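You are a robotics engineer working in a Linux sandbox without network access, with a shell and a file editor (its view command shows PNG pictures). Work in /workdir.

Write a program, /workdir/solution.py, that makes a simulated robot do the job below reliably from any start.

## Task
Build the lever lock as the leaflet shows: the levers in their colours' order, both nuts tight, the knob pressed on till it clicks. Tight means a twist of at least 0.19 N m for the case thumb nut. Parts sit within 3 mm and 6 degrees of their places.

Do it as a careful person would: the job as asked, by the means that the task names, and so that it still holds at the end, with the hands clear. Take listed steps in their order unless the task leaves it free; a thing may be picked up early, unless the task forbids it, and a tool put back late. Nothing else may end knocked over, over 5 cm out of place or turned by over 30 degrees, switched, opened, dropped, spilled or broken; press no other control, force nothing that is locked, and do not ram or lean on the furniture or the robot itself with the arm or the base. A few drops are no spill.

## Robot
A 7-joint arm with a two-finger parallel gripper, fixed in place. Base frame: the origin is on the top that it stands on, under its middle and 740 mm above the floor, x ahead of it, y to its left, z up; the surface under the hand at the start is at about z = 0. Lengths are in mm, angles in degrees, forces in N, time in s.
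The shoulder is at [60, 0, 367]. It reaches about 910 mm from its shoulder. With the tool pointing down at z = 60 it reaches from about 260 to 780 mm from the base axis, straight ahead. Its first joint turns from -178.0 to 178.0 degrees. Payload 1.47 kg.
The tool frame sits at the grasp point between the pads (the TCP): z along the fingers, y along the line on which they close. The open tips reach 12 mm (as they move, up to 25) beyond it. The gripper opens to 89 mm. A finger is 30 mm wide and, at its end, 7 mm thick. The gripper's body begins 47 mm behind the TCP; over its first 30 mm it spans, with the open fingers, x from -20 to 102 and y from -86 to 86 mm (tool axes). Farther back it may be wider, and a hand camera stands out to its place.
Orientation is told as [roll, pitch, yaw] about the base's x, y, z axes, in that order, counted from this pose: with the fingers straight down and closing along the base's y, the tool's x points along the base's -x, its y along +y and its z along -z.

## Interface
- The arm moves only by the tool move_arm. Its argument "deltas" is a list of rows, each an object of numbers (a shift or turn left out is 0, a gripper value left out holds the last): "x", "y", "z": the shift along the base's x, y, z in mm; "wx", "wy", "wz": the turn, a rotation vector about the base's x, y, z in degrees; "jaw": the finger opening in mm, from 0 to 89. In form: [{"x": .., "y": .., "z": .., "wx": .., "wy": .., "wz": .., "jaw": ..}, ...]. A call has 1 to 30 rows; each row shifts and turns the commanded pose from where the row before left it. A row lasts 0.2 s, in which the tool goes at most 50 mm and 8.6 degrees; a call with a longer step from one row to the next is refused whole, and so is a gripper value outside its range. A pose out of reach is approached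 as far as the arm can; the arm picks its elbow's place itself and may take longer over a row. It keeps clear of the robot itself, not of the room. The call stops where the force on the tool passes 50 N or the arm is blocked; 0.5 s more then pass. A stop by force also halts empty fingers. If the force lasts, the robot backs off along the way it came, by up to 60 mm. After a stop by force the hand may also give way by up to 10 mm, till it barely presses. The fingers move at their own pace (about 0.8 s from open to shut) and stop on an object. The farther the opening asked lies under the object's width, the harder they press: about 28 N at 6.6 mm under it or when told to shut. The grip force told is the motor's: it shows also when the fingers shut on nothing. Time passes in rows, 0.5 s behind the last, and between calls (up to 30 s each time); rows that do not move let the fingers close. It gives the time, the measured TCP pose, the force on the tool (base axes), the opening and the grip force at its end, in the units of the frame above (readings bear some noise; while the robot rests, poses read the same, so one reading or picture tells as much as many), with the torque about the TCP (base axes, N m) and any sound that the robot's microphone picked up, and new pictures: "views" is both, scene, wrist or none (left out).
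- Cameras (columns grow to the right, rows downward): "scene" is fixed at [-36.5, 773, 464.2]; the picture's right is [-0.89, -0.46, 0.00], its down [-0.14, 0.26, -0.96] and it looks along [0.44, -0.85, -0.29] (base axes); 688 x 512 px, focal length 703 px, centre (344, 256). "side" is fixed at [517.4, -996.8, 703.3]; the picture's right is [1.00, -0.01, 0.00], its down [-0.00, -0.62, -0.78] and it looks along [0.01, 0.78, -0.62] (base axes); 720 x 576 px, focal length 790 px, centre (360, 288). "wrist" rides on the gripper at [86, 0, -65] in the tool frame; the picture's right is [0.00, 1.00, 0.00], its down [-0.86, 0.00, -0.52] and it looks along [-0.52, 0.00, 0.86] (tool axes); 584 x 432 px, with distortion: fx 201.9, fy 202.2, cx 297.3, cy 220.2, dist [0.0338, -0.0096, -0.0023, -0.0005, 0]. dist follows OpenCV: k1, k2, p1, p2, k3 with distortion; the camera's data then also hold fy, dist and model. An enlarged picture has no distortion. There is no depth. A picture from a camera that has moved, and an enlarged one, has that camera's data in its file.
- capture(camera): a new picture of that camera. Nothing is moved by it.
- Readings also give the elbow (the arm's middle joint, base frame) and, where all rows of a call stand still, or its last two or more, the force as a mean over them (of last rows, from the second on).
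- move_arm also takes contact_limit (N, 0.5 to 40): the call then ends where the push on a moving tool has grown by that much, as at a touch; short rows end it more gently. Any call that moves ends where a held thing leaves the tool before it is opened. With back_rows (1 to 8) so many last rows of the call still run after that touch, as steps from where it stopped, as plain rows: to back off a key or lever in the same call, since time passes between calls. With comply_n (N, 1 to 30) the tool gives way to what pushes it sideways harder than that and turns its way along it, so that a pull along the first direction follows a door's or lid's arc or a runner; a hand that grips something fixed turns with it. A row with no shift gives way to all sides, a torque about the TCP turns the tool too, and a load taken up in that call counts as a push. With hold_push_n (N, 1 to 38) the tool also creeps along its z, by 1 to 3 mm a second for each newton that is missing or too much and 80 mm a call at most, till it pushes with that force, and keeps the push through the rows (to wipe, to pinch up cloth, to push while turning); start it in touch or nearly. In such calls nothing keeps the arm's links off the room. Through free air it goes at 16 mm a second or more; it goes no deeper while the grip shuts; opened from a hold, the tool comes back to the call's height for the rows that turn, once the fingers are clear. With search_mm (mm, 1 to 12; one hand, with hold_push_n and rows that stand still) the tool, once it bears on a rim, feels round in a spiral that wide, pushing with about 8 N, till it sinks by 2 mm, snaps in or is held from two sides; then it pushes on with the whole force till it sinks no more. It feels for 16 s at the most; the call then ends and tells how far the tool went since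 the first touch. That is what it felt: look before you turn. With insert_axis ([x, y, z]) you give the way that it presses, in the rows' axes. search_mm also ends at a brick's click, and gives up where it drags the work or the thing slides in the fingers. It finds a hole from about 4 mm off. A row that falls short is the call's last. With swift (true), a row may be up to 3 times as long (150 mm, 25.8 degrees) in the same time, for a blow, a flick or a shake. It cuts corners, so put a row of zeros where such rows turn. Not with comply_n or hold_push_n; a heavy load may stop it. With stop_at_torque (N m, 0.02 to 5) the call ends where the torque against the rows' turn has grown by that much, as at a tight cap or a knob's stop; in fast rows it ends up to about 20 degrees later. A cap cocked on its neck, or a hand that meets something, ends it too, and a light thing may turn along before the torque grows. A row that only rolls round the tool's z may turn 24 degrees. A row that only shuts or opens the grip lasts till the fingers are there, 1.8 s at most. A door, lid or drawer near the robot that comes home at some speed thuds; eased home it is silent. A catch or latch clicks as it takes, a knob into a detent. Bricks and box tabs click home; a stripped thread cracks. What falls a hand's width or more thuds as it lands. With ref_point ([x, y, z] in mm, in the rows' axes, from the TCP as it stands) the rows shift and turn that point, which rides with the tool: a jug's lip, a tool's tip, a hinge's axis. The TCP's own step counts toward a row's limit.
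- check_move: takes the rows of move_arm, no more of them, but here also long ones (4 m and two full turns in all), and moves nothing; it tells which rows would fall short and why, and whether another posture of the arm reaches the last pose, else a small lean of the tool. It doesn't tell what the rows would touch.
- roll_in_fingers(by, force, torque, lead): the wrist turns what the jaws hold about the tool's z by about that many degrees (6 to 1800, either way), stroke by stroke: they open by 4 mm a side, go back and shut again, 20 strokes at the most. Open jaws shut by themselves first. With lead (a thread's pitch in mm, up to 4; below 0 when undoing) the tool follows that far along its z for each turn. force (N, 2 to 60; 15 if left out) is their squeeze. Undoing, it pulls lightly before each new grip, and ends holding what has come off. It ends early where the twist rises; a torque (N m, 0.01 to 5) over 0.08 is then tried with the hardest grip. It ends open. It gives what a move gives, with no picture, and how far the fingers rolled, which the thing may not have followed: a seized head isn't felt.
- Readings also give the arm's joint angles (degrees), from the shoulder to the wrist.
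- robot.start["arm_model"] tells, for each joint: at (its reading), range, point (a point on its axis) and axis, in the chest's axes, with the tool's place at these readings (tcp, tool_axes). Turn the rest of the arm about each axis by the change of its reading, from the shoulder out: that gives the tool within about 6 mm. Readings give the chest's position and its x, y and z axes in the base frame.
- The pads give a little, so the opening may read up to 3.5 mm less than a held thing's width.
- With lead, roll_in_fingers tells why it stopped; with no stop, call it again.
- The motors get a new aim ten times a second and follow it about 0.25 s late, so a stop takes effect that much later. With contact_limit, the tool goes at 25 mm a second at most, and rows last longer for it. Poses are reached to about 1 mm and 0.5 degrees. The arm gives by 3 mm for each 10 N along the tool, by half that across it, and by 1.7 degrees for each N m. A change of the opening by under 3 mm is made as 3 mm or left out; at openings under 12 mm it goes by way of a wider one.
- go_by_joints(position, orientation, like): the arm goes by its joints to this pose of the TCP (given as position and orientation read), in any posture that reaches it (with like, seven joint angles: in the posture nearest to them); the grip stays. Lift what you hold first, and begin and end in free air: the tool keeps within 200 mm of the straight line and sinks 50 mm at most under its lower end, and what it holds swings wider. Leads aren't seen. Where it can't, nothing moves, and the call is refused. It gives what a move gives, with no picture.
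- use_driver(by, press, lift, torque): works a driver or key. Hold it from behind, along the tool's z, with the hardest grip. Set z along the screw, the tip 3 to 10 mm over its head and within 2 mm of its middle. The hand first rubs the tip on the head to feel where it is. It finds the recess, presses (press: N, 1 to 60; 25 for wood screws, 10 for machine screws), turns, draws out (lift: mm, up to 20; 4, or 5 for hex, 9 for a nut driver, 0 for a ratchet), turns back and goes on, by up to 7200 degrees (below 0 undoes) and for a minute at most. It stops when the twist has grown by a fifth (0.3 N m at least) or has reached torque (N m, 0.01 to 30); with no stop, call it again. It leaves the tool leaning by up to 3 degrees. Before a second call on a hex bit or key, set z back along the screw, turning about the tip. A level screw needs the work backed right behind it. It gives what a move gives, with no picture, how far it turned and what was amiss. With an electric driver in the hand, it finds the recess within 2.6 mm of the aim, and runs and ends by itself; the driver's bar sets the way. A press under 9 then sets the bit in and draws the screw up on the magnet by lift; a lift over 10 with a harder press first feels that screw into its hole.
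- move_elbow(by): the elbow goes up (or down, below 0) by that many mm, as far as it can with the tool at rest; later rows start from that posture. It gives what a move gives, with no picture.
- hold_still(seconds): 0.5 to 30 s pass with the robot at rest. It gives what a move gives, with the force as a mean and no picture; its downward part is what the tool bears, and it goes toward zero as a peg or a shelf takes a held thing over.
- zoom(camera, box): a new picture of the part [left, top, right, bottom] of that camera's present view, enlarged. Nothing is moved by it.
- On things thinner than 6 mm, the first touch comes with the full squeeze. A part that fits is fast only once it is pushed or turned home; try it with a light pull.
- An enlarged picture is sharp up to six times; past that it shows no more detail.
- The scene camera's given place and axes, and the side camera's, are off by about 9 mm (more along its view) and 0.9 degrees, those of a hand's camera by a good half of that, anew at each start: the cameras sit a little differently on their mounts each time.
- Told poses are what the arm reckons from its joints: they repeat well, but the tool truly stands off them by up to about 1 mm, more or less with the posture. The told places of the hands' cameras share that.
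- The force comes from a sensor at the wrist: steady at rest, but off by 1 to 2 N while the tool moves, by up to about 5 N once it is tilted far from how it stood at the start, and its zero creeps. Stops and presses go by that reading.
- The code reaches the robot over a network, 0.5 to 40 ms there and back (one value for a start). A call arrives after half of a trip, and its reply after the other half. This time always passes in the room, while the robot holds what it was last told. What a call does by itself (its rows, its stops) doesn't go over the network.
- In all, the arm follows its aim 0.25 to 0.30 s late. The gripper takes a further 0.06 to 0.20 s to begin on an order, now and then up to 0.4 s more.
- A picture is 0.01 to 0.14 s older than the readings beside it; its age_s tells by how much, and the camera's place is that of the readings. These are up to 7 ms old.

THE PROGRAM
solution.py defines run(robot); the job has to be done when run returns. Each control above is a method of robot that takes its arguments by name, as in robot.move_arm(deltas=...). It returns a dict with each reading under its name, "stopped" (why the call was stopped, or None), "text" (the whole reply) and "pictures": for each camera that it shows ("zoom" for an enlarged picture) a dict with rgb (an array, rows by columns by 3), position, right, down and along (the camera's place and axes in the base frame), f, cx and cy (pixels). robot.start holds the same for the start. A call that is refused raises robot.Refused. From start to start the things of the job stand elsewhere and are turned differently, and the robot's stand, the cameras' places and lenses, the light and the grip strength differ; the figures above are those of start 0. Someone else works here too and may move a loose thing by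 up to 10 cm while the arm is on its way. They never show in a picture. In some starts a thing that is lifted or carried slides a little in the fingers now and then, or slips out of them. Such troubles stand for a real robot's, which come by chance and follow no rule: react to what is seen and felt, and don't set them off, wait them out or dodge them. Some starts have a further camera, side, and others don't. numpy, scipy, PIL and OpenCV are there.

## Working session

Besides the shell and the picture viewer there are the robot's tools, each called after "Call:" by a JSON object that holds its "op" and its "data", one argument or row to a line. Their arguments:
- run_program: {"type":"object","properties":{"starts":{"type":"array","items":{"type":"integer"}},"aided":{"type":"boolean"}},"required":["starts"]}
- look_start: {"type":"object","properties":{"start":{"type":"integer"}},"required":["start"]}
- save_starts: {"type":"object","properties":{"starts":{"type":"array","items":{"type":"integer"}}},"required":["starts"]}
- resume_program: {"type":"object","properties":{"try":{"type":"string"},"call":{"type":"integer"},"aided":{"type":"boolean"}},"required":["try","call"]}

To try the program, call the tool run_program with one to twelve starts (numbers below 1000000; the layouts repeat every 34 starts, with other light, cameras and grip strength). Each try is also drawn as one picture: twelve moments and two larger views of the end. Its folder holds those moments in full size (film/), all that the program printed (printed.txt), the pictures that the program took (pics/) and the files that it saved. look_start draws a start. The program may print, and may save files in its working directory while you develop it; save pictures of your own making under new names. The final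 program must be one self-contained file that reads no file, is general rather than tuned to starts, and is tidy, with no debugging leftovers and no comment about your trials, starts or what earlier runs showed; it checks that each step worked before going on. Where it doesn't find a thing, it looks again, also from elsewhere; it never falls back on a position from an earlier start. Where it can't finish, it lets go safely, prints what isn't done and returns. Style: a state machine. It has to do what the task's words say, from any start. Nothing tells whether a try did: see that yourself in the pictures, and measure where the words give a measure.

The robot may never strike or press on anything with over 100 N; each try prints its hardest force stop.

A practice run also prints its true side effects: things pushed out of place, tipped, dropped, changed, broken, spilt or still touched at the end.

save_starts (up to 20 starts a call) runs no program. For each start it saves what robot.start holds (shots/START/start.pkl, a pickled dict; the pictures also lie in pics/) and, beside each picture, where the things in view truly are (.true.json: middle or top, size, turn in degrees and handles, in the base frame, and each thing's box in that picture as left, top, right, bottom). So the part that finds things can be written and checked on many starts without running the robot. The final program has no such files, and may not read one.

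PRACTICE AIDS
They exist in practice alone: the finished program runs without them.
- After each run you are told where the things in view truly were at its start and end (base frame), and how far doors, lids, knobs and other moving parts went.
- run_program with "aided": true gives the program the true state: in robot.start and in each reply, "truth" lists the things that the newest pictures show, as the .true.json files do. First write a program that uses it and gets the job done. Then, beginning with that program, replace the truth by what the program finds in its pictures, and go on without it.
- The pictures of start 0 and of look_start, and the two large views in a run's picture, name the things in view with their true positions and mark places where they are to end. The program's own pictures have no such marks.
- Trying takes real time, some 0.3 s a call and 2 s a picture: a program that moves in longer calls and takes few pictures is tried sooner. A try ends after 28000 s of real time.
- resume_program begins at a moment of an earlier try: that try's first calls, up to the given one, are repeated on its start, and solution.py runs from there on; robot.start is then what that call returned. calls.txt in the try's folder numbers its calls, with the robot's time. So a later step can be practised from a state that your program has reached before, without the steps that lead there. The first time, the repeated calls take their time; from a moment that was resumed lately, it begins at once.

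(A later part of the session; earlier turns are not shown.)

```bash
cd /workdir; dev/S 041; dev/L 041_start61 | grep -A70 "F[0-9]* spindle" | head -90 | cut -c1-125; grep -h "  case" runs/041*/log.txt | awk '{print $2}' | sort | uniq -c | head -12;  grep -h "PUSHED" runs/041*/log.txt
```

```text
041_start40 real 2075 follow:epTepTepii latch:ep!390 epi second:ep!619 epit key:epie
041_start42 real 2325 red:ep!135 epi follow:epiiiiiiiiiiiiiiiiiiiiii!313 PTepi keep:epTepi cover:epiii spindl:epii
041_start61 real 2321 dead:epii follow:epTepTepi curtai:epii keep:ep!413 epi spindl:epiiiiiiiiiiiiiiiiiiiiii!732 PTepi key:epii
041_start62 real 2181 keep:eeepi first :epTepTepit second:epiiitt
041_start66 real 1958 cover:epiii
041_start67 real 2068 curtai:eeepi keep:Sepi
041_start88 real 1872 curtai:epii latch:epii keep:epii cover:epiii
041_start92 real 1941 
  F75 spindle 0.68 seen 152 [-0.3 0.2 0.2 -0.1 0.2 62.6] at [45.7 -120.2 41.2] tilt 0.1
  plan seat cost 0.8 w11/22 tip [0.0 -0.0 35.7] pick r489 roll 6 lean 0,0  end r502 roll -1 lean 0,0 tilt 0
  F76 hand spindle 0.47 seen 94 [0.1 -0.1 0.2 0.6 -0.4 0.1] at [45.8 -119.3 72.4] tilt 0.7
  F77 hand spindle 0.45 seen 81 [-0.0 -0.4 0.1 -0.1 -0.2 -0.0] at [-42.4 34.1 105.6] tilt 0.4
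  case 0.37 seen 1245 0.3s 
  F78 hand spindle 0.43 seen 94 [-0.1 -0.1 0.0 -0.2 0.3 -0.5] at [-41.3 34.1 104.5] tilt 0.6
  kit [-0.14 -0.41 0.08] 
  F79 hand spindle 0.45 seen 92 [-0.1 -0.3 -0.0 -0.1 0.3 -0.5] at [-42.5 34.1 105.0] tilt 0.2
  kit [-0.28 -0.62 0.13] 
  F80 hand spindle 0.42 seen 95 [-0.0 -0.1 0.0 -0.0 0.4 -0.0] at [-42.0 34.4 104.3] tilt 0.5
  kit [-0.22 -0.7 0.12] 
  F81 hand spindle 0.43 seen 93 [-0.1 -0.2 0.0 -0.0 0.2 -0.0] at [-42.2 33.5 104.5] tilt 0.3
  kit [-0.22 -0.6 0.11] 
  F82 hand spindle 0.44 seen 92 [-0.0 -0.3 0.0 0.0 0.1 -0.3] at [-41.6 33.8 105.0] tilt 0.4
  kit [-0.21 -0.79 0.1] 
  F83 hand spindle 0.44 seen 92 [-0.2 -0.2 -0.0 0.0 0.1 -0.4] at [-42.3 33.9 105.2] tilt 0.4
  kit [-0.29 -0.58 0.13] 
  F84 hand spindle 0.41 seen 92 [0.1 -0.3 0.1 0.0 0.3 -0.0] at [-42.1 34.6 104.3] tilt 0.5
  kit [-0.37 -0.63 0.15] 
  F85 hand spindle 0.44 seen 91 [0.0 -0.4 0.1 0.0 0.1 -0.4] at [-42.0 33.8 105.5] tilt 0.4
  kit [-0.33 -0.67 0.16] 
  F86 hand spindle 0.42 seen 92 [-0.0 -0.3 0.0 0.1 0.2 -0.3] at [-41.7 33.6 104.9] tilt 0.3
  kit [-0.34 -0.71 0.13] 
  F87 hand spindle 0.41 seen 92 [0.0 -0.5 0.0 0.1 0.7 -0.0] at [-41.8 34.0 105.3] tilt 0.9
  kit [-0.47 -0.53 0.13] 
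  F88 hand spindle 0.43 seen 94 [-0.1 -0.2 -0.0 0.1 0.5 -0.2] at [-42.0 33.7 104.7] tilt 0.3
  kit [-0.18 -0.7 0.13] 
  F89 hand spindle 0.41 seen 93 [-0.0 -0.3 0.0 0.0 0.5 -0.3] at [-41.6 33.6 104.2] tilt 0.3
  kit [-0.23 -0.76 0.12] 
  F90 hand spindle 0.43 seen 93 [-0.1 -0.2 0.0 -0.1 0.5 0.1] at [-42.2 34.0 105.2] tilt 0.5
  kit [-0.36 -0.65 0.16] 
  F91 hand spindle 0.42 seen 93 [-0.1 -0.2 -0.0 -0.0 0.4 -0.2] at [-42.0 33.6 104.4] tilt 0.5
  kit [-0.2 -0.53 0.01] 
  F92 hand spindle 0.42 seen 94 [-0.1 -0.3 -0.0 0.0 0.6 -0.3] at [-42.5 33.8 104.3] tilt 0.6
  kit [-0.35 -0.75 0.12] 
  F93 hand spindle 0.42 seen 95 [-0.0 -0.1 0.0 0.0 0.6 -0.2] at [-41.4 34.2 104.6] tilt 0.1
  kit [-0.31 -0.55 0.14] 
  F94 hand spindle 0.41 seen 93 [0.0 -0.2 0.0 -0.0 0.4 0.1] at [-42.1 33.7 104.5] tilt 0.3
  kit [-0.32 -0.76 0.17] 
  F95 hand spindle 0.42 seen 92 [0.1 -0.3 0.1 0.1 0.7 -0.0] at [-42.0 33.4 104.7] tilt 0.4
  kit [-0.3 -0.66 0.15] 
  F96 hand spindle 0.42 seen 92 [0.0 -0.3 0.0 0.1 0.7 -0.0] at [-42.3 33.3 105.4] tilt 0.1
  kit [-0.26 -0.71 0.09] 
  F97 hand spindle 0.41 seen 93 [-0.0 -0.3 0.0 0.1 0.7 -0.1] at [-41.9 33.4 104.5] tilt 0.1
  kit [-0.39 -0.63 0.07] 
  F98 hand spindle 0.42 seen 94 [-0.1 -0.2 -0.0 0.1 0.7 -0.5] at [-42.1 33.5 104.7] tilt 0.5
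  kit [-0.29 -0.68 0.09] 
  F99 hand spindle 0.42 seen 91 [0.1 -0.4 0.1 0.1 0.7 0.1] at [-42.9 33.7 105.1] tilt 0.0
  kit [-0.37 -0.73 0.15] 
!! FAILURE the spindle does not go into its seat
  F100 hand spindle 0.40 seen 84 [0.3 0.6 0.1 0.5 0.5 -0.0] at [130.1 -231.0 87.4] tilt 0.5
  F101 spindle 0.59 seen 191 [0.0 -0.9 0.1 0.0 -0.3 30.6] at [130.9 -231.2 29.8] tilt 0.1
  plan seat cost 0.8 w11/22 tip [0.0 -0.0 35.7] pick r541 roll -6 lean 0,0  end r502 roll -1 lean 0,0 tilt 0
  F102 hand spindle 0.65 seen 94 [-0.3 0.1 -0.1 0.2 -0.1 1.2] at [129.8 -231.7 42.1] tilt 0.2
  F103 hand spindle 0.64 seen 85 [0.1 -0.3 0.1 -0.1 0.0 0.4] at [-42.7 34.3 105.6] tilt 0.1
  case 0.37 seen 1225 0.2s 
  F104 hand spindle 0.62 seen 82 [-0.6 0.2 0.2 -0.0 0.2 -0.1] at [-41.7 33.7 104.1] tilt 0.3
  kit [-0.06 -0.57 0.06] 
  F105 seat spindle 0.70 seen 73 [0.4 -0.4 0.0 0.0 -0.0 -0.7] at [-41.6 33.6 62.5] tilt 0.1
  F106 knob 0.59 seen 265 [-0.1 -0.1 -0.5 -0.1 0.0 -0.2] at [334.9 -29.4 32.8] tilt 0.1
  plan seat cost 2.6 w46/57 tip [3.0 5.2 14.0] pick r789 roll -4 lean 1,-19  end r500 roll 44 lean -13,-14 tilt 0
  F107 hand knob 0.67 seen 122 [-0.0 -0.1 -0.1 -0.2 -1.5 -0.2] at [335.1 -30.0 45.2] tilt 1.6
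  F108 hand knob 0.68 seen 118 [-0.1 -0.0 -0.1 0.0 -0.4 0.1] at [-41.6 33.5 124.2] tilt 0.4
  case 0.33 seen 1155 0.2s 
  F109 hand knob 0.69 seen 116 [0.2 0.1 -0.1 0.2 -0.1 0.3] at [-41.3 34.3 122.9] tilt 0.1
  kit [-0.36 -0.62 0.08] 
  F110 seat knob 0.79 seen 98 [0.9 -0.5 2.3 -0.1 -0.1 -0.0] at [-41.1 33.5 92.3] tilt 0.2
  F111 seat knob 0.78 seen 130 [-0.5 0.3 0.4 0.0 -1.3 0.0] at [-42.5 34.3 90.4] tilt 1.3
  F112 key 0.55 seen 280 [-0.1 0.0 -0.3 0.1 -0.2 0.6] at [110.8 -120.3 53.3] tilt 0.2
  plan seat cost 0.7 w6/17 tip [0.0 0.0 56.7] pick r549 roll 20 lean 0,0  end r525 roll 37 lean 0,0 tilt 0
  F113 hand key 0.69 seen 96 [-0.0 -0.1 -0.1 0.0 0.1 0.0] at [110.9 -120.7 85.2] tilt 0.4
  F114 hand key 0.74 seen 95 [-0.1 -0.0 -0.1 0.0 -0.2 0.0] at [13.4 3.9 128.9] tilt 0.2
  case 0.32 seen 1121 0.3s 
  F115 hand key 0.78 seen 92 [0.0 -0.0 -0.0 -0.0 -0.1 0.0] at [13.7 3.6 127.9] tilt 0.2
  kit [-0.21 -0.72 0.14] 
  F116 hand key 0.74 seen 95 [0.1 -0.0 -0.0 -0.1 -0.0 0.0] at [14.0 4.2 127.7] tilt 0.2
  kit [-0.23 -0.7 0.13] 
  F117 seat key 0.58 seen 83 [-0.5 -0.2 0.3 -0.0 -0.3 0.2] at [13.5 3.8 75.3] tilt 0.3
== finish key call 1001 real 2320 mem 373
      3 0.00
      1 0.28
      1 0.29
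      4 0.30
      1 0.31
      8 0.32
      6 0.33
      2 0.34
     10 0.35
      3 0.36
      7 0.37
      3 0.38
```

View /workdir/runs/041_start61/film.png

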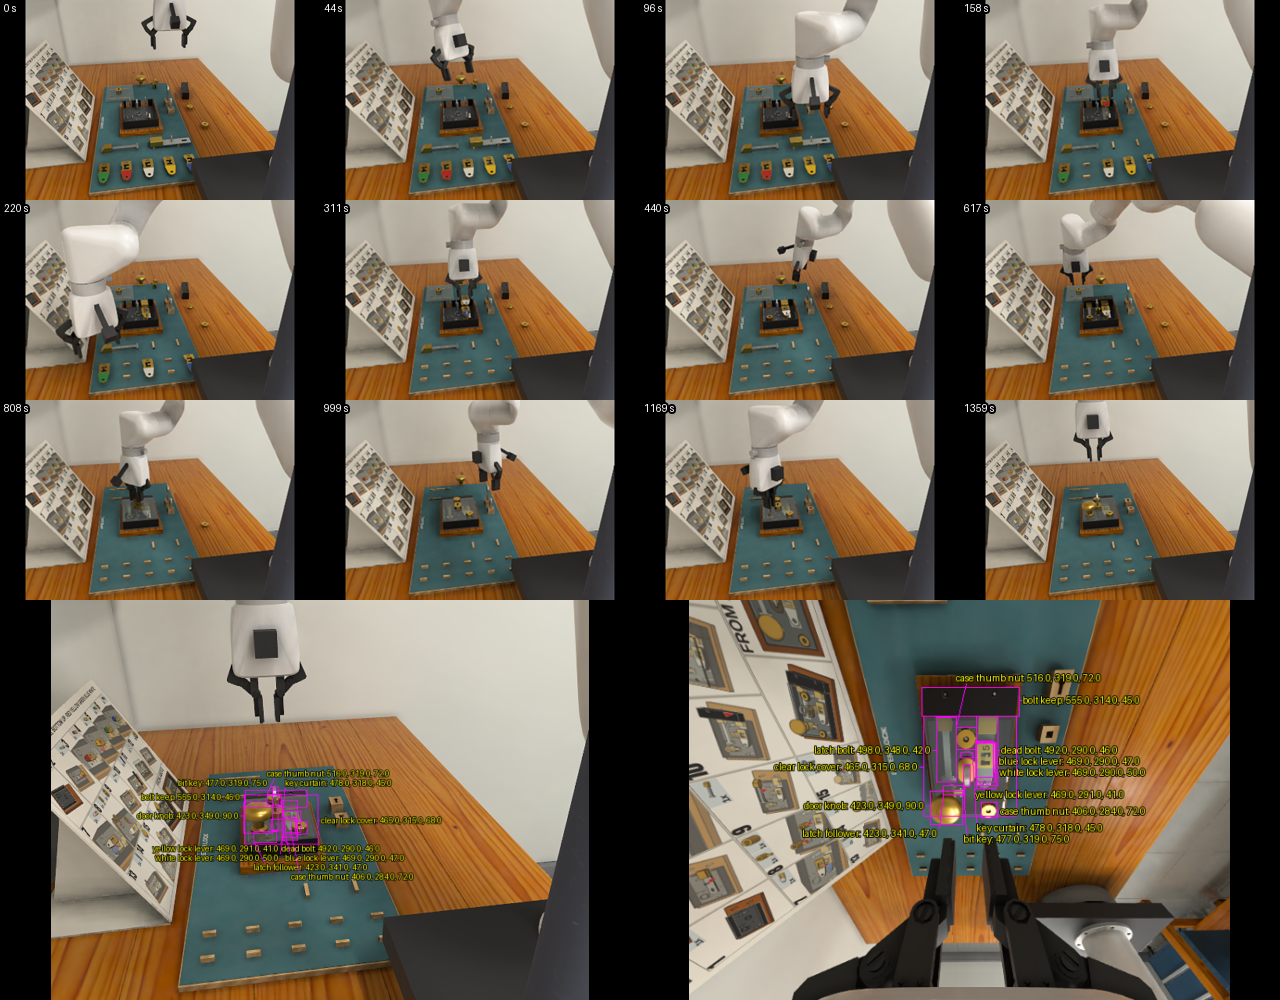

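```bash
cd /workdir && wc -l src/*.py && ls
```

```text
   155 src/a_head.py
   267 src/b_solids.py
   222 src/c_models.py
   169 src/d_vision.py
   247 src/e_arm.py
    56 src/f_world.py
   298 src/g_find.py
   312 src/h_plan.py
   208 src/i_work.py
   459 src/j_job.py
  2393 total
dev
pics
runs
shots
solution.py
src
start0
```

```bash
cd /workdir && cat src/a_head.py src/b_solids.py src/c_models.py
```

```text
"""Builds the lever lock.

The cameras are calibrated on the lock case, the parts are found by fitting solid models to the edges in
the pictures, and a state machine carries each part to its seat: look, plan, pick, check the hold, insert,
check the seat. Lengths are in mm, angles in degrees, poses are 4 x 4 matrices in the base frame.
"""
from collections import Counter, namedtuple
from dataclasses import dataclass
from functools import cached_property, lru_cache
from itertools import islice

import cv2
import numpy as np
from scipy.ndimage import maximum_filter1d
from scipy.optimize import least_squares, linear_sum_assignment
from scipy.spatial import ConvexHull, KDTree
from scipy.spatial.transform import Rotation

# ---------------------------------------------------------------------------------------------- geometry

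EX, EY, EZ = np.eye(3)


def norm(v):
    return np.linalg.norm(v, axis=-1)


def unit(v):
    v = np.asarray(v, float)
    return v / np.maximum(norm(v), 1e-9)[..., None]


def rigid(rotation=np.eye(3), place=(0, 0, 0)):
    pose = np.eye(4)
    pose[:3, :3], pose[:3, 3] = rotation, place
    return pose


def shift(x=0.0, y=0.0, z=0.0):
    return rigid(place=(x, y, z))


def raised(pose, height):
    return shift(z=height) @ pose


def turn(x=0.0, y=0.0, z=0.0):
    """The turn by a rotation vector."""
    return rigid(cv2.Rodrigues(np.radians([x, y, z]))[0])


def rotation_vector(pose):
    return np.degrees(Rotation.from_matrix(pose[:3, :3]).as_rotvec())


def inverse(pose):
    return rigid(pose[:3, :3].T, -pose[:3, :3].T @ pose[:3, 3])


def apply(pose, points):
    return np.asarray(points, float) @ pose[:3, :3].T + pose[:3, 3]


def undo(pose, points):
    return (np.asarray(points, float) - pose[:3, 3]) @ pose[:3, :3]


def nudged(pose, step, pivot=None):
    """The pose after a step (shift, rotation vector) about a pivot, by default its own origin."""
    pivot = pose[:3, 3] if pivot is None else pivot
    return shift(*(pivot + step[:3])) @ turn(*step[3:]) @ shift(*-pivot) @ pose


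def step_between(a, b, point=(0, 0, 0)):
    """The shift of a body's point and the rotation vector that lead from pose a to pose b."""
    return np.r_[apply(b, point) - apply(a, point), rotation_vector(b @ inverse(a))]


def angle_between(a, b):
    return np.degrees(np.arccos(np.clip(np.sum(unit(a) * unit(b), axis=-1), -1, 1)))


def aligning(a, b):
    """The least turn that takes direction a to direction b."""
    return turn(*unit(np.cross(a, b)) * angle_between(a, b))


def heading(v):
    return np.degrees(np.arctan2(v[1], v[0]))


def wrapped(angle):
    return (angle + 180) % 360 - 180


def lattice(*axes):
    return np.stack(np.meshgrid(*axes, indexing="ij"), -1).reshape(-1, len(axes))


def span(low, high, step):
    return np.linspace(low, high, int(np.ceil((high - low) / step - 1e-6)) + 1)


def arc(x, y, radius, start=0, end=360):
    angles = np.radians(span(start, end, 10 if end > start else -10))[:36]
    return list(zip(x + radius * np.cos(angles), y + radius * np.sin(angles)))


def rectangle(x0, x1, y0, y1, radius=0):
    if not radius:
        return [(x0, y0), (x1, y0), (x1, y1), (x0, y1)]
    corners = rectangle(x0 + radius, x1 - radius, y0 + radius, y1 - radius)
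    return [p for (x, y), a in zip(corners, (180, 270, 0, 90)) for p in arc(x, y, radius, a, a + 90)]


class Boxes:
    """A set of oriented boxes, each given by a pose and its limits (x0, x1, y0, y1, z0, z1)."""

    def __init__(self, items):
        self.items = list(items)
        limits = np.array([lim for _, lim in self.items], float).reshape(-1, 3, 2)
        self.half = np.abs(limits[..., 1] - limits[..., 0]) / 2
        self.poses = np.array([pose @ shift(*mid) for (pose, _), mid in zip(self.items, limits.mean(2))])

    def __add__(self, other):
        return Boxes(self.items + other.items)

    def moved(self, by):
        return Boxes((by @ pose, limits) for pose, limits in self.items)

    def local(self, points):
        return (points[None] - self.poses[:, None, :3, 3]) @ self.poses[:, :3, :3]

    def gaps(self, points):
        """Each box's distance from the nearest of the points; below zero where one lies inside."""
        if not len(points):
            return np.full(len(self.half), 99.0)
        out = np.abs(self.local(points)) - self.half[:, None]
        return (norm(np.maximum(out, 0)) + np.minimum(out.max(2), 0)).min(1)

    def hide(self, points, eye):
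        near, far = slab(self.local(points), self.local(eye[None]), self.half[:, None])
        return (far > near).any(0)

    def fillings(self):
        """Points spread through each box."""
        return [apply(pose, lattice(*(span(-h, h, 15) for h in half))) for pose, half in zip(self.poses, self.half)]


def slab(start, end, half):
    """The share of the way from start to end at which it enters and leaves a box around the origin."""
    way = end - start
    way = np.where(np.abs(way) < 1e-9, 1e-9, way)
    a, b = (-half - start) / way, (half - start) / way
    return np.maximum(np.minimum(a, b).max(-1), 0), np.minimum(np.maximum(a, b).min(-1), 1)


# ------------------------------------------------------------------------------------------ solid models

SAMPLE = 1.5        # spacing of the points on a model's edges and faces
CREASE = 28         # faces that meet at a larger angle show an edge


def walk(loop, closed=True, step=SAMPLE):
    """Evenly spaced points along a polygon, with its direction there."""
    loop = np.array(list(loop) + list(loop[:1]) * closed, float)
    run = np.r_[0, np.cumsum(norm(np.diff(loop, axis=0)))]
    count = max(3, round(run[-1] / step))
    at = (np.arange(count) + 0.5) * run[-1] / count
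    points = np.c_[np.interp(at, run, loop[:, 0]), np.interp(at, run, loop[:, 1])]
    return points, unit(np.diff(loop, axis=0))[np.searchsorted(run, at) - 1]


def lift(points, z=0.0):
    return np.c_[points, np.broadcast_to(z, len(points))]


def edge_rows(point, along, face, other_face, sharp):
    rows = np.broadcast_arrays(point, along, face, other_face, np.full((len(point), 1), float(sharp)))
    return np.hstack(rows)[:, :13]


class Section:
    """A flat region, with the depth of any point inside it."""

    def __init__(self, loops):
        self.low = np.min(loops[0], axis=0) - 1
        size = np.max(loops[0], axis=0) + 1 - self.low
        self.cell = max(0.1, size.max() / 900)
        mask = np.zeros(np.ceil(size / self.cell).astype(int)[::-1], np.uint8)
        cv2.fillPoly(mask, [np.int32((np.array(loop) - self.low) / self.cell) for loop in loops], 1)
        self.map = np.float16(cv2.distanceTransform(mask, cv2.DIST_L2, 3).T * self.cell)

    def depth(self, points):
        cell = np.clip(((points - self.low) / self.cell).astype(int), 0, np.array(self.map.shape) - 1)
        return self.map[cell[:, 0], cell[:, 1]]


class Prism:
    """An outline with holes, drawn out along the z of a frame. A solid with trust 0 only hides and blocks."""

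    def __init__(self, outline, z0, z1, holes=(), frame=np.eye(4), trust=1.0):
        self.loops, self.z0, self.z1, self.frame, self.trust = [outline, *holes], z0, z1, frame, trust
        self.rims = np.zeros((0, 6))
        rows = []
        for number, loop in enumerate(self.loops):
            loop = np.array(loop, float)
            if (cv2.contourArea(np.float32(loop), True) > 0) != (number == 0):
                loop = loop[::-1]
            points, along = walk(loop)
            for z, cap in ((z0, -EZ), (z1, EZ)):
                rows.append(edge_rows(lift(points, z), lift(along), np.cross(lift(along), EZ), cap, True))
            walls = np.cross(unit(lift(np.roll(loop, -1, 0) - loop)), EZ)
            heights = walk([(z0, 0), (z1, 0)], False)[0][:, 0]
            for corner, a, b in zip(loop, walls, np.roll(walls, 1, 0)):
                points = lift(np.tile(corner, (len(heights), 1)), heights)
                rows.append(edge_rows(points, EZ, a, b, angle_between(a, b) > CREASE))
        rows = np.vstack(rows)
        self.edges = np.c_[apply(frame, rows[:, :3]),
                           (rows[:, 3:12].reshape(-1, 3, 3) @ frame[:3, :3].T).reshape(-1, 9), rows[:, 12]]

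    @cached_property
    def section(self):
        return Section(self.loops)

    def depth(self, points):
        p = undo(self.frame, points)
        return np.minimum(self.section.depth(p[:, :2]), np.minimum(p[:, 2] - self.z0, self.z1 - p[:, 2]))

    def skin(self, step):
        low, high = np.min(self.loops[0], axis=0), np.max(self.loops[0], axis=0)
        cap = lattice(span(low[0], high[0], step), span(low[1], high[1], step))
        cap = cap[self.section.depth(cap) > 0.3]
        wall = np.vstack([np.vstack([walk(loop, step=step)[0], loop]) for loop in self.loops])
        layers = [lift(wall, z) for z in span(self.z0, self.z1, step)]
        return apply(self.frame, np.vstack(layers + [lift(cap, self.z0), lift(cap, self.z1)]))


class Lathe:
    """A profile of (radius, z), from the bottom out, up and in again, turned about an upright axis."""

    def __init__(self, profile, x=0.0, y=0.0, trust=1.0):
        self.profile, self.axis, self.trust = np.array(profile, float), np.array([x, y, 0]), trust
        points, along = walk(self.profile)
        self.rims = np.c_[np.tile((x, y), (len(points), 1)), points, along[:, 1], -along[:, 0]]
        self.rims = self.rims[(points[:, 0] > 0.5) & (np.abs(along[:, 1]) > 0.05)]
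        sides = unit(np.roll(self.profile, -1, 0) - self.profile) @ [[0, -1], [1, 0]]
        rows = [np.zeros((0, 13))]
        for (radius, z), a, b in zip(self.profile, sides, np.roll(sides, 1, 0)):
            if radius > 0:
                out = self.spokes(radius)
                rows.append(edge_rows(self.axis + out * radius + EZ * z, np.cross(EZ, out), out * a[0] + EZ * a[1],
                                      out * b[0] + EZ * b[1], angle_between(a, b) > CREASE))
        self.edges = np.vstack(rows)

    @staticmethod
    def spokes(radius, step=SAMPLE):
        angles = np.linspace(0, 2 * np.pi, max(12, round(2 * np.pi * radius / step)), endpoint=False)
        return lift(np.c_[np.cos(angles), np.sin(angles)])

    @cached_property
    def section(self):
        return Section([np.c_[np.where(self.profile[:, 0] > 0, self.profile[:, 0], -2), self.profile[:, 1]]])

    def depth(self, points):
        return self.section.depth(np.c_[norm((points - self.axis)[:, :2]), points[:, 2]])

    def skin(self, step):
        rings = np.vstack([walk(self.profile, step=step)[0], self.profile])
        return np.vstack([self.axis + self.spokes(r, step) * r + EZ * z for r, z in rings if r > 0.2])


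def block(x0, x1, y0, y1, z0, z1, trust=1.0):
    return Prism(rectangle(x0, x1, y0, y1), z0, z1, trust=trust)


def pin(x, y, radius, z0, z1, tip, taper):
    return Lathe([(0, z0), (radius, z0), (radius, z1 - taper), (tip, z1), (0, z1)], x, y)


def tube(x, y, inner, outer, z0, z1):
    return Lathe([(inner, z0), (outer, z0), (outer, z1), (inner, z1)], x, y)


class Shape:
    """A rigid body made of solids. It tells which of its edges a camera sees and what it hides."""

    def __init__(self, *solids, clear=(), cell=0.5):
        self.solids, self.opaque, self.cell = (*solids, *clear), solids, cell
        self.rims = np.vstack([lift(s.rims, s.trust) for s in self.solids if s.trust])

    @cached_property
    def edges(self):
        """The solids' edges, less those where two solids join flush."""
        e = np.vstack([lift(s.edges, s.trust) for s in self.solids if s.trust])
        a, b = e[:, 6:9], e[:, 9:12]
        beside_a, beside_b, beyond = (np.any([s.depth(e[:, :3] + 0.4 * way) > 0 for s in self.solids], 0)
                                      for way in (a - b, b - a, a + b))
        return e[(beside_a == beside_b) | beyond | (e[:, 12] == 0)]

    @cached_property
    def skin(self):
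        return np.vstack([s.skin(2.0) for s in self.solids])

    @cached_property
    def fine_skin(self):
        return np.float32(np.vstack([s.skin(0.7) for s in self.solids]))

    @cached_property
    def hull(self):
        return self.skin[ConvexHull(self.skin).vertices]

    @cached_property
    def middle(self):
        return (self.hull.min(0) + self.hull.max(0)) / 2

    @cached_property
    def half(self):
        return self.hull.max(0) - self.middle

    @cached_property
    def radius(self):
        return norm(self.hull - self.middle).max()

    @cached_property
    def core(self):
        """Voxels that lie well inside the body, its clear solids aside."""
        low = self.middle - self.half
        core = np.zeros((2 * self.half / self.cell).astype(int) + 1, bool)
        for solid in self.opaque:
            skin = solid.skin(2.0)
            first, last = ((skin.min(0) - low) / self.cell).astype(int), ((skin.max(0) - low) / self.cell).astype(int)
            last = np.minimum(last, np.array(core.shape) - 1)
            sheet = lattice(*(np.arange(first[i], last[i] + 1) for i in range(2)))
            for k in range(first[2], last[2] + 1):
                inside = solid.depth(low + (lift(sheet, k) + 0.5) * self.cell) > 0.9 * self.cell
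                core[sheet[inside, 0], sheet[inside, 1], k] = True
        return core

    @cached_property
    def marrow(self):
        """Points spread evenly through the body."""
        points = self.middle + self.half * np.random.default_rng(0).uniform(-1, 1, (60000, 3))
        return points[self.holds(points)][:6000].copy()

    @cached_property
    def balance(self):
        return self.marrow.mean(0)

    def settled(self, up):
        """The direction that ends pointing up if the body is let go on a level top with this one up."""
        ring = Lathe.spokes(1) * 0.03 + EZ
        while True:
            trials = np.vstack([up, unit(ring @ aligning(EZ, up + 1e-6 * EX)[:3, :3].T)])
            best = ((self.balance - self.hull) @ trials.T).max(0).argmin()
            if best == 0:
                return up
            up = trials[best]

    def holds(self, points):
        cells = np.floor((points - self.middle + self.half) / self.cell).astype(int)
        kept = np.clip(cells, 0, np.array(self.core.shape) - 1)
        return self.core[kept[..., 0], kept[..., 1], kept[..., 2]] & (kept == cells).all(-1)

    def hide(self, points, eye):
        near, far = slab(points - self.middle, eye - self.middle, self.half)
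        hidden = np.zeros(len(points), bool)
        rays = np.flatnonzero(far > near)
        if len(rays):
            way = eye - points[rays]
            count = int(((far - near)[rays] * norm(way)).max() / (2.5 * self.cell)) + 2
            at = near[rays, None] + (far - near)[rays, None] * np.linspace(0, 1, count)
            hidden[rays] = self.holds(points[rays, None] + at[..., None] * way[:, None]).any(1)
        return hidden

    def contour(self, eye, most=None):
        """Points on the creases and rims that face the eye, their directions and their weights."""
        e = self.edges
        ray = eye - e[:, :3]
        a, b = np.sum(ray * e[:, 6:9], 1) > 0, np.sum(ray * e[:, 9:12], 1) > 0
        e = e[(a != b) | (a & (e[:, 12] > 0))]
        points, along, weight = [e[:, :3]], [e[:, 3:6]], [e[:, 13]]
        x, y, radius, z, outward, upward, trust = self.rims.T
        off = np.maximum(np.hypot(eye[0] - x, eye[1] - y), 1e-6)
        cosine = (outward * radius + upward * (z - eye[2])) / (outward * off)
        ok = np.abs(cosine) < 1
        for side in (1, -1):
            angle = (np.arctan2(eye[1] - y, eye[0] - x) + side * np.arccos(np.clip(cosine, -1, 1)))[ok]
            out = np.c_[np.cos(angle), np.sin(angle)]
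            points.append(lift(np.c_[x, y][ok] + out * radius[ok, None], z[ok]))
            along.append(unit(np.cross(lift(out * outward[ok, None], upward[ok]), eye - points[-1])))
            weight.append(trust[ok])
        points, along, weight = np.vstack(points), np.vstack(along), np.concatenate(weight)
        weight = weight * norm(np.cross(along, unit(eye - points)))
        keep = np.flatnonzero(weight > 0.1)
        if most and len(keep) > most:
            keep = keep[np.linspace(0, len(keep) - 1, most).astype(int)]
        keep = keep[~self.hide(points[keep], eye)]
        return points[keep], along[keep], weight[keep]


class Body(namedtuple("Body", "shape pose")):
    def hide(self, points, eye):
        return self.shape.hide(undo(self.pose, points), undo(self.pose, eye))

    @property
    def middle(self):
        return apply(self.pose, self.shape.middle)

    @property
    def hull(self):
        return apply(self.pose, self.shape.hull)

    def overlap(self, other):
        """How much of one of two bodies lies inside the other, as a share."""
        if norm(self.middle - other.middle) > self.shape.radius + other.shape.radius:
            return 0.0
        return max(a.shape.holds(undo(a.pose, apply(b.pose, b.shape.marrow[:800]))).mean()
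                   for a, b in ((self, other), (other, self)))

    def clashes(self, other):
        return self.overlap(other) > 0.03


# ----------------------------------------------------------------------------------------------- the kit
# The kit's frame has its origin on the table under the middle of the case. The bolts point along its x.

MAT_TOP, BASE_TOP, FLOOR, WALL_TOP, STUD_TOP = 11.0, 29.0, 33.0, 61.0, 75.0
MAT = (-302, 336, -153, 144)
LEAFLET_FOOT, LEAFLET_LEAN = 176, 24
SHELF_FRONT, SHELF_BOTTOM = 170, 668        # the shelf on the wall behind the leaflet
PIVOT, SPINDLE_AXIS, KEY_AXIS, STUDS = (-20, -24), (-42, 34), (14, 4), ((52, 5), (-58, -30))
ON_EDGE = turn(x=90)


def keyhole(x, y, radius, slot, end):
    angle = np.degrees(np.arcsin(slot / radius))
    return arc(x, y, radius, angle - 180, 180 - angle) + [(end, y + slot), (end, y - slot)]


def case_shape():
    x, y = 71.5, 54.5
    walls = [(75, -38), (x, -38), (x, -y), (-x, -y), (-x, y), (x, y), (x, 45), (75, 45),
             (75, 58), (-75, 58), (-75, -58), (75, -58)]
    post = [(0, FLOOR), (5, FLOOR), (5, WALL_TOP), (3, WALL_TOP), (3, STUD_TOP - 2), (2, STUD_TOP), (0, STUD_TOP)]
    guides = ((-12.7, 25.8), (-12.7, 42.2), (-49.3, 14), (-34.7, 14))
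    return Shape(Prism(walls, FLOOR, WALL_TOP), block(x, 75, -10, 23, FLOOR, WALL_TOP),
                 block(-75, 75, -58, 58, BASE_TOP, FLOOR, 0.3), block(-87, 119, -68.5, 68.5, MAT_TOP, BASE_TOP, 0.2),
                 tube(*SPINDLE_AXIS, 10.5, 12.85, FLOOR, 37.8), tube(*KEY_AXIS, 9.6, 11.9, FLOOR, 36.8),
                 block(4.4, 8.9, 2.65, 5.35, FLOOR, 36.8), pin(*PIVOT, 3, FLOOR, 60.6, 1.5, 2.6),
                 *(pin(*at, 2.5, FLOOR, 45.1, 1.3, 2) for at in guides), *(Lathe(post, *at) for at in STUDS),
                 *(pin(100, side, 3, BASE_TOP, 59, 1.5, 3) for side in (-30, 30)))


def holders_shape():
    """The wooden strips and blocks that are fixed to the mat."""
    strips = [block(x - 3, x + 3, y - 10, y + 10, MAT_TOP, 19) for x in (-261, -221) for y in span(-121, 111, 58)]
    strips += [block(-164, -134, y - 3, y + 3, MAT_TOP, 18) for y in (-105, -29.5)]
    strips += [block(x - 3, x + 3, 25, 115, MAT_TOP, 19) for x in (193, 283)]
    blocks = [Prism(rectangle(34, 58, -132, -108), MAT_TOP, 31, [rectangle(41.4, 50.6, -124.6, -115.4)]),
              Prism(rectangle(89, 123, -132, -108), MAT_TOP, 31, [keyhole(111, -120, 4.3, 2.3, 96)])]
    return Shape(*strips, *blocks, cell=1.0)


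def dead_bolt_shape():
    return Shape(Prism(rectangle(-62, 24, -13, 13), 0, 4, [rectangle(-51.6, -36.1, -3.6, 3.6, 1.5)]),
                 block(24, 62, -13, 13, 0, 18), pin(-4, 0, 2.5, 4, 26, 1.3, 2.5))


def lever_shape():
    outline = arc(0, 0, 10, 100, 260) + [(20, -14)] + arc(56, -10, 4, 270, 360) + arc(56, 10, 4, 0, 90) + [(20, 14)]
    return Shape(Prism(outline, 0, 3, [arc(0, 0, 3.55), rectangle(28, 34.5, -7, 7), rectangle(40.8, 47.4, -7, 7)]))


def follower_shape():
    return Shape(Prism(arc(0, 0, 10), 0, 27, [rectangle(-4.46, 4.46, -4.46, 4.46)]),
                 block(-3.9, 3.9, -26, -9.2, 4.3, 10.8))


def curtain_shape():
    outer, inner = np.degrees(np.arcsin([2.3 / 9, 2.3 / 4.3]))
    return Shape(Prism(arc(0, 0, 9, outer - 180, 180 - outer) + arc(0, 0, 4.3, 180 - inner, inner - 180), 0, 24))


def latch_shape():
    head = [(23.2, 0), (55, 0), (55, 3.6), (44, 18), (23.2, 18)]
    return Shape(block(-55, -49, -12, 12, 0, 10), block(-49, 23.2, -5, 5, 0, 10), Prism(head, -10, 10, frame=ON_EDGE))


def keep_shape():
    outline = [(15, -58), (15, 58), (-15, 58), (-15, 48), (1.2, 48), (1.2, -41), (-15, -41), (-15, -58)]
    return Shape(Prism(outline, 0, 32, [arc(8, side, 3.5) for side in (-30, 30)]), block(-15, 1.2, -41, 48, 27, 32))


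def cover_shape():
    slot = keyhole(*KEY_AXIS, 4.3, 2.3, -1)
    holes = [arc(*at, 3.5) for at in STUDS] + [arc(*SPINDLE_AXIS, 6.5)]
    return Shape(Prism(rectangle(-10, 26, -8, 16, 10), 4, 15, [slot]),
                 clear=[Prism(rectangle(-75, 75, -58, 58), 0, 4, holes, trust=0.4)])


def nut_shape():
    return Shape(Lathe([(3.7, 0), (7.4, 0), (7.4, 3), (11.6, 3), (12.3, 3.8), (12.3, 12.2), (11.6, 13), (3.7, 13),
                        (3.4, 12.5), (3.4, 0.5)]))


def spindle_shape():
    return Shape(block(-3.9, 3.9, -3.9, 3.9, 0, 35), pin(0, 0, 5.7, 35, 59, 4.5, 3))


def knob_shape():
    under = [(23 * np.cos(a) ** 0.81, 32 - 12.6 * np.sin(a) ** 0.52) for a in np.radians(np.arange(60, 0, -7.5))]
    dome = [(23 * np.cos(a) ** 0.56, 32 + 12 * np.sin(a) ** 0.85) for a in np.radians(np.arange(0, 90, 7.5))]
    return Shape(Lathe([(6.2, 0), (14, 0), (14, 2), (9, 5), (9, 18), *under, *dome, (0, 44), (0, 24), (6.2, 24)]))


def key_shape():
    return Shape(Lathe([(0, 0), (2.3, 0), (3.55, 2), (3.55, 57), (0, 57)]), block(-13.5, -3, -1.5, 1.5, 5, 19),
                 Prism(arc(0, 70, 14), -3, 3, [arc(0, 70, 6.5)], frame=ON_EDGE))


CASE, HOLDERS, BARE_MAT = case_shape(), holders_shape(), Shape(block(*MAT, 0, MAT_TOP), cell=4.0)


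@dataclass(eq=False)
class Handle:
    """Two opposite faces for the fingers, which close along the y of one of the frames."""
    width: float
    across: tuple               # the faces' extent along the frame's x
    up: tuple                   # and along its z
    frames: tuple = (np.eye(4),)
    depths: tuple = ()          # heights to try for the pads' lowest corner, where even steps will not do
    margin: float = 2.5         # how far inside the pads' sides a point has to lie to count as held


@dataclass(eq=False)
class Kind:
    """What is known of a sort of part before it is seen."""
    shape: Shape
    mass: float                 # in g
    handles: tuple
    rests: tuple                # the directions, in the part's frame, that may point up as it lies around
    homes: tuple = ()           # its poses in the kit's holders
    twins: tuple = (np.eye(4),)     # the turns that change nothing
    likes: tuple = ()           # the turns that change little in its looks
    drop: float = 0.0           # how far above its seat it may be let go
    play: float = 2.0           # how far it may sit turned about the tool's axis between the pads
    proud: float = 0.0          # how far above its seat it comes to rest until it is screwed or pressed home

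    def nearest(self, pose, other):
        """Of the poses that are the same as this one, the one that is turned least from another."""
        return min((pose @ twin for twin in self.twins), key=lambda same: norm(step_between(same, other)[3:]))


def leaning(*turns):
    return tuple(turn(*by)[2, :3] for by in turns)


def spins(step, end=360):
    return tuple(turn(z=angle) for angle in range(0, end, step))


def about(height, *turns):
    return tuple(shift(z=height) @ by @ shift(z=-height) for by in turns)


ROUND, FLIP, ACROSS = spins(15, 180), turn(x=180), turn(z=90)
UP, OVER, SIDES = (EZ,), (-EZ,), (EY, -EY)
DEAD_BOLT = Kind(dead_bolt_shape(), 210,
                 (Handle(26, (-60, 60), (0, 4), depths=(-2, 0.7)), Handle(26, (24, 62), (0, 18)),
                  Handle(18, (24, 62), (-13, 13), (shift(z=9) @ ON_EDGE,))),
                 UP + SIDES + leaning((0, 6), (0, -6), (0, 173)), (shift(-149, -83, 18) @ ACROSS,), drop=7)
LEVER_OVER = shift(z=3) @ FLIP
LEVER = Kind(lever_shape(), 35, (Handle(28, (42, 57), (0, 3), (np.eye(4), LEVER_OVER), (-7, -5, -3, -1.5, 0.5), 1.2),),
             UP + OVER, tuple(shift(-276, y, 19) for y in span(-121, 111, 58)), drop=7)
FOLLOWER = Kind(follower_shape(), 65, (Handle(20, (0, 0), (0, 27), ROUND),),
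                UP + OVER + (-EY, unit((1, 0.25, 0)), unit((-1, 0.25, 0))), likes=about(13.5, turn(y=180)), drop=1)
CURTAIN = Kind(curtain_shape(), 36, (Handle(18, (0, 0), (0, 24), ROUND),), UP + SIDES + (EX, -EX),
               twins=about(12, np.eye(4), FLIP), likes=spins(24)[1:], drop=1)
LATCH = Kind(latch_shape(), 150,
             (Handle(10, (-49, 23), (0, 10), depths=(0.7, 2, 4)), Handle(20, (24, 47), (0, 18)),
              Handle(18, (24, 44), (-10, 10), (shift(z=9) @ ON_EDGE,))),
             UP + SIDES + leaning((0, 186)), drop=6)
KEEP = Kind(keep_shape(), 400,
            (Handle(30, (-56, 56), (27, 32), (ACROSS,)), Handle(13.8, (-22, 22), (0, 26), (shift(8.1) @ ACROSS,)),
             Handle(32, (-22, 22), (1.2, 15), (shift(z=16) @ turn(y=90) @ ACROSS,)),
             Handle(5, (-22, 22), (-15, 0), (shift(z=29.5) @ turn(y=90) @ ACROSS,))),
            UP + OVER + (EX, -EX) + leaning((11, 0), (-11, 0), (0, 18), (0, -18)),
            likes=about(16, *(turn(y=y) @ turn(z=z) for y in (0, 90, 180, 270) for z in (0, 180)))[1:], drop=14)
COVER = Kind(cover_shape(), 120, (Handle(24, (0, 16), (4, 15), (shift(y=4),), (4.8, 6)),), UP, (shift(238, 70, 19),))
NUT = Kind(nut_shape(), 48, (Handle(24.6, (0, 0), (4, 12), ROUND),),
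           UP + OVER + leaning((30, 0), (50, 0), (90, 0), (150, 0)), twins=spins(30),
           likes=about(8, FLIP) + about(6.5, FLIP), proud=6.5)
SPINDLE = Kind(spindle_shape(), 36, (Handle(11.4, (0, 0), (37, 56), ROUND),), (EX,), (shift(46, -120, 11),),
               twins=spins(90), likes=spins(22, 88)[1:])
KNOB = Kind(knob_shape(), 330, (Handle(46, (0, 0), (29, 33), ROUND),), UP + OVER + leaning((71, 0)), twins=spins(30),
            proud=2)
KEY = Kind(key_shape(), 45, (Handle(6, (-11, 11), (59, 81)), Handle(28, (-3, 3), (68, 72), (ACROSS,))), SIDES,
           (shift(111, -120, 11),), likes=(turn(z=180),), play=0.05)
PAINTS = {"red": (0.64, 0.19, 0.17), "yellow": (0.48, 0.39, 0.13), "green": (0.21, 0.53, 0.26),
          "blue": (0.18, 0.28, 0.54), "white": (0.36, 0.33, 0.31)}      # the levers from the bottom up


@dataclass(eq=False)
class Part:
    name: str
    kind: Kind
    seat: np.ndarray            # in the kit's frame
    pose: np.ndarray = None     # where it was last known to be
    lost_at: np.ndarray = None  # the place around which to look for it while its pose is unknown
    refused: tuple = ()         # tool poses that did not serve to pick it
    releases: tuple = ()        # the ways up in which it has been put down
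    fast: bool = False          # screwed or pressed home
    done: bool = False

    @property
    def body(self):
        return Body(self.kind.shape, self.pose)

    def lose(self):
        if self.pose is not None:
            self.lost_at, self.pose = self.body.middle, None

    def near_seat(self, kit):
        return norm((self.body.middle - apply(kit @ self.seat, self.kind.shape.middle))[:2]) < 10

    def sits(self, kit):
        """Whether it is in its seat or, if it has yet to be made fast, on its way there."""
        kind = self.kind
        step = step_between(kind.nearest(kit @ self.seat, self.pose), self.pose, kind.shape.middle)
        if kind.proud:
            return norm(step[:2]) < 2.5 and -2 < step[2] < 2 + (not self.fast) * kind.proud and norm(step[3:5]) < 5
        return norm(step[:2]) < 1.6 and abs(step[2]) < 1.2 and norm(step[3:5]) < 3 and abs(step[5]) < 4.5


def parts_list():
    """The parts in the leaflet's order."""
    levers = [Part(f"{colour} lever", LEVER, shift(*PIVOT, FLOOR + 4 + 3 * i)) for i, colour in enumerate(PAINTS)]
    nuts = [Part(f"{which} nut", NUT, shift(*at, WALL_TOP + 5)) for which, at in zip(("first", "second"), STUDS)]
    return [Part("dead bolt", DEAD_BOLT, shift(27.6, PIVOT[1], FLOOR)), *levers,
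            Part("follower", FOLLOWER, shift(*SPINDLE_AXIS, FLOOR)), Part("curtain", CURTAIN, shift(*KEY_AXIS, FLOOR)),
            Part("latch bolt", LATCH, shift(33, SPINDLE_AXIS[1], FLOOR)), Part("keep", KEEP, shift(92, 0, BASE_TOP)),
            Part("cover", COVER, shift(z=WALL_TOP)), *nuts, Part("spindle", SPINDLE, shift(*SPINDLE_AXIS, FLOOR)),
            Part("knob", KNOB, shift(*SPINDLE_AXIS, FLOOR + 35)), Part("key", KEY, shift(*KEY_AXIS, FLOOR))]
```

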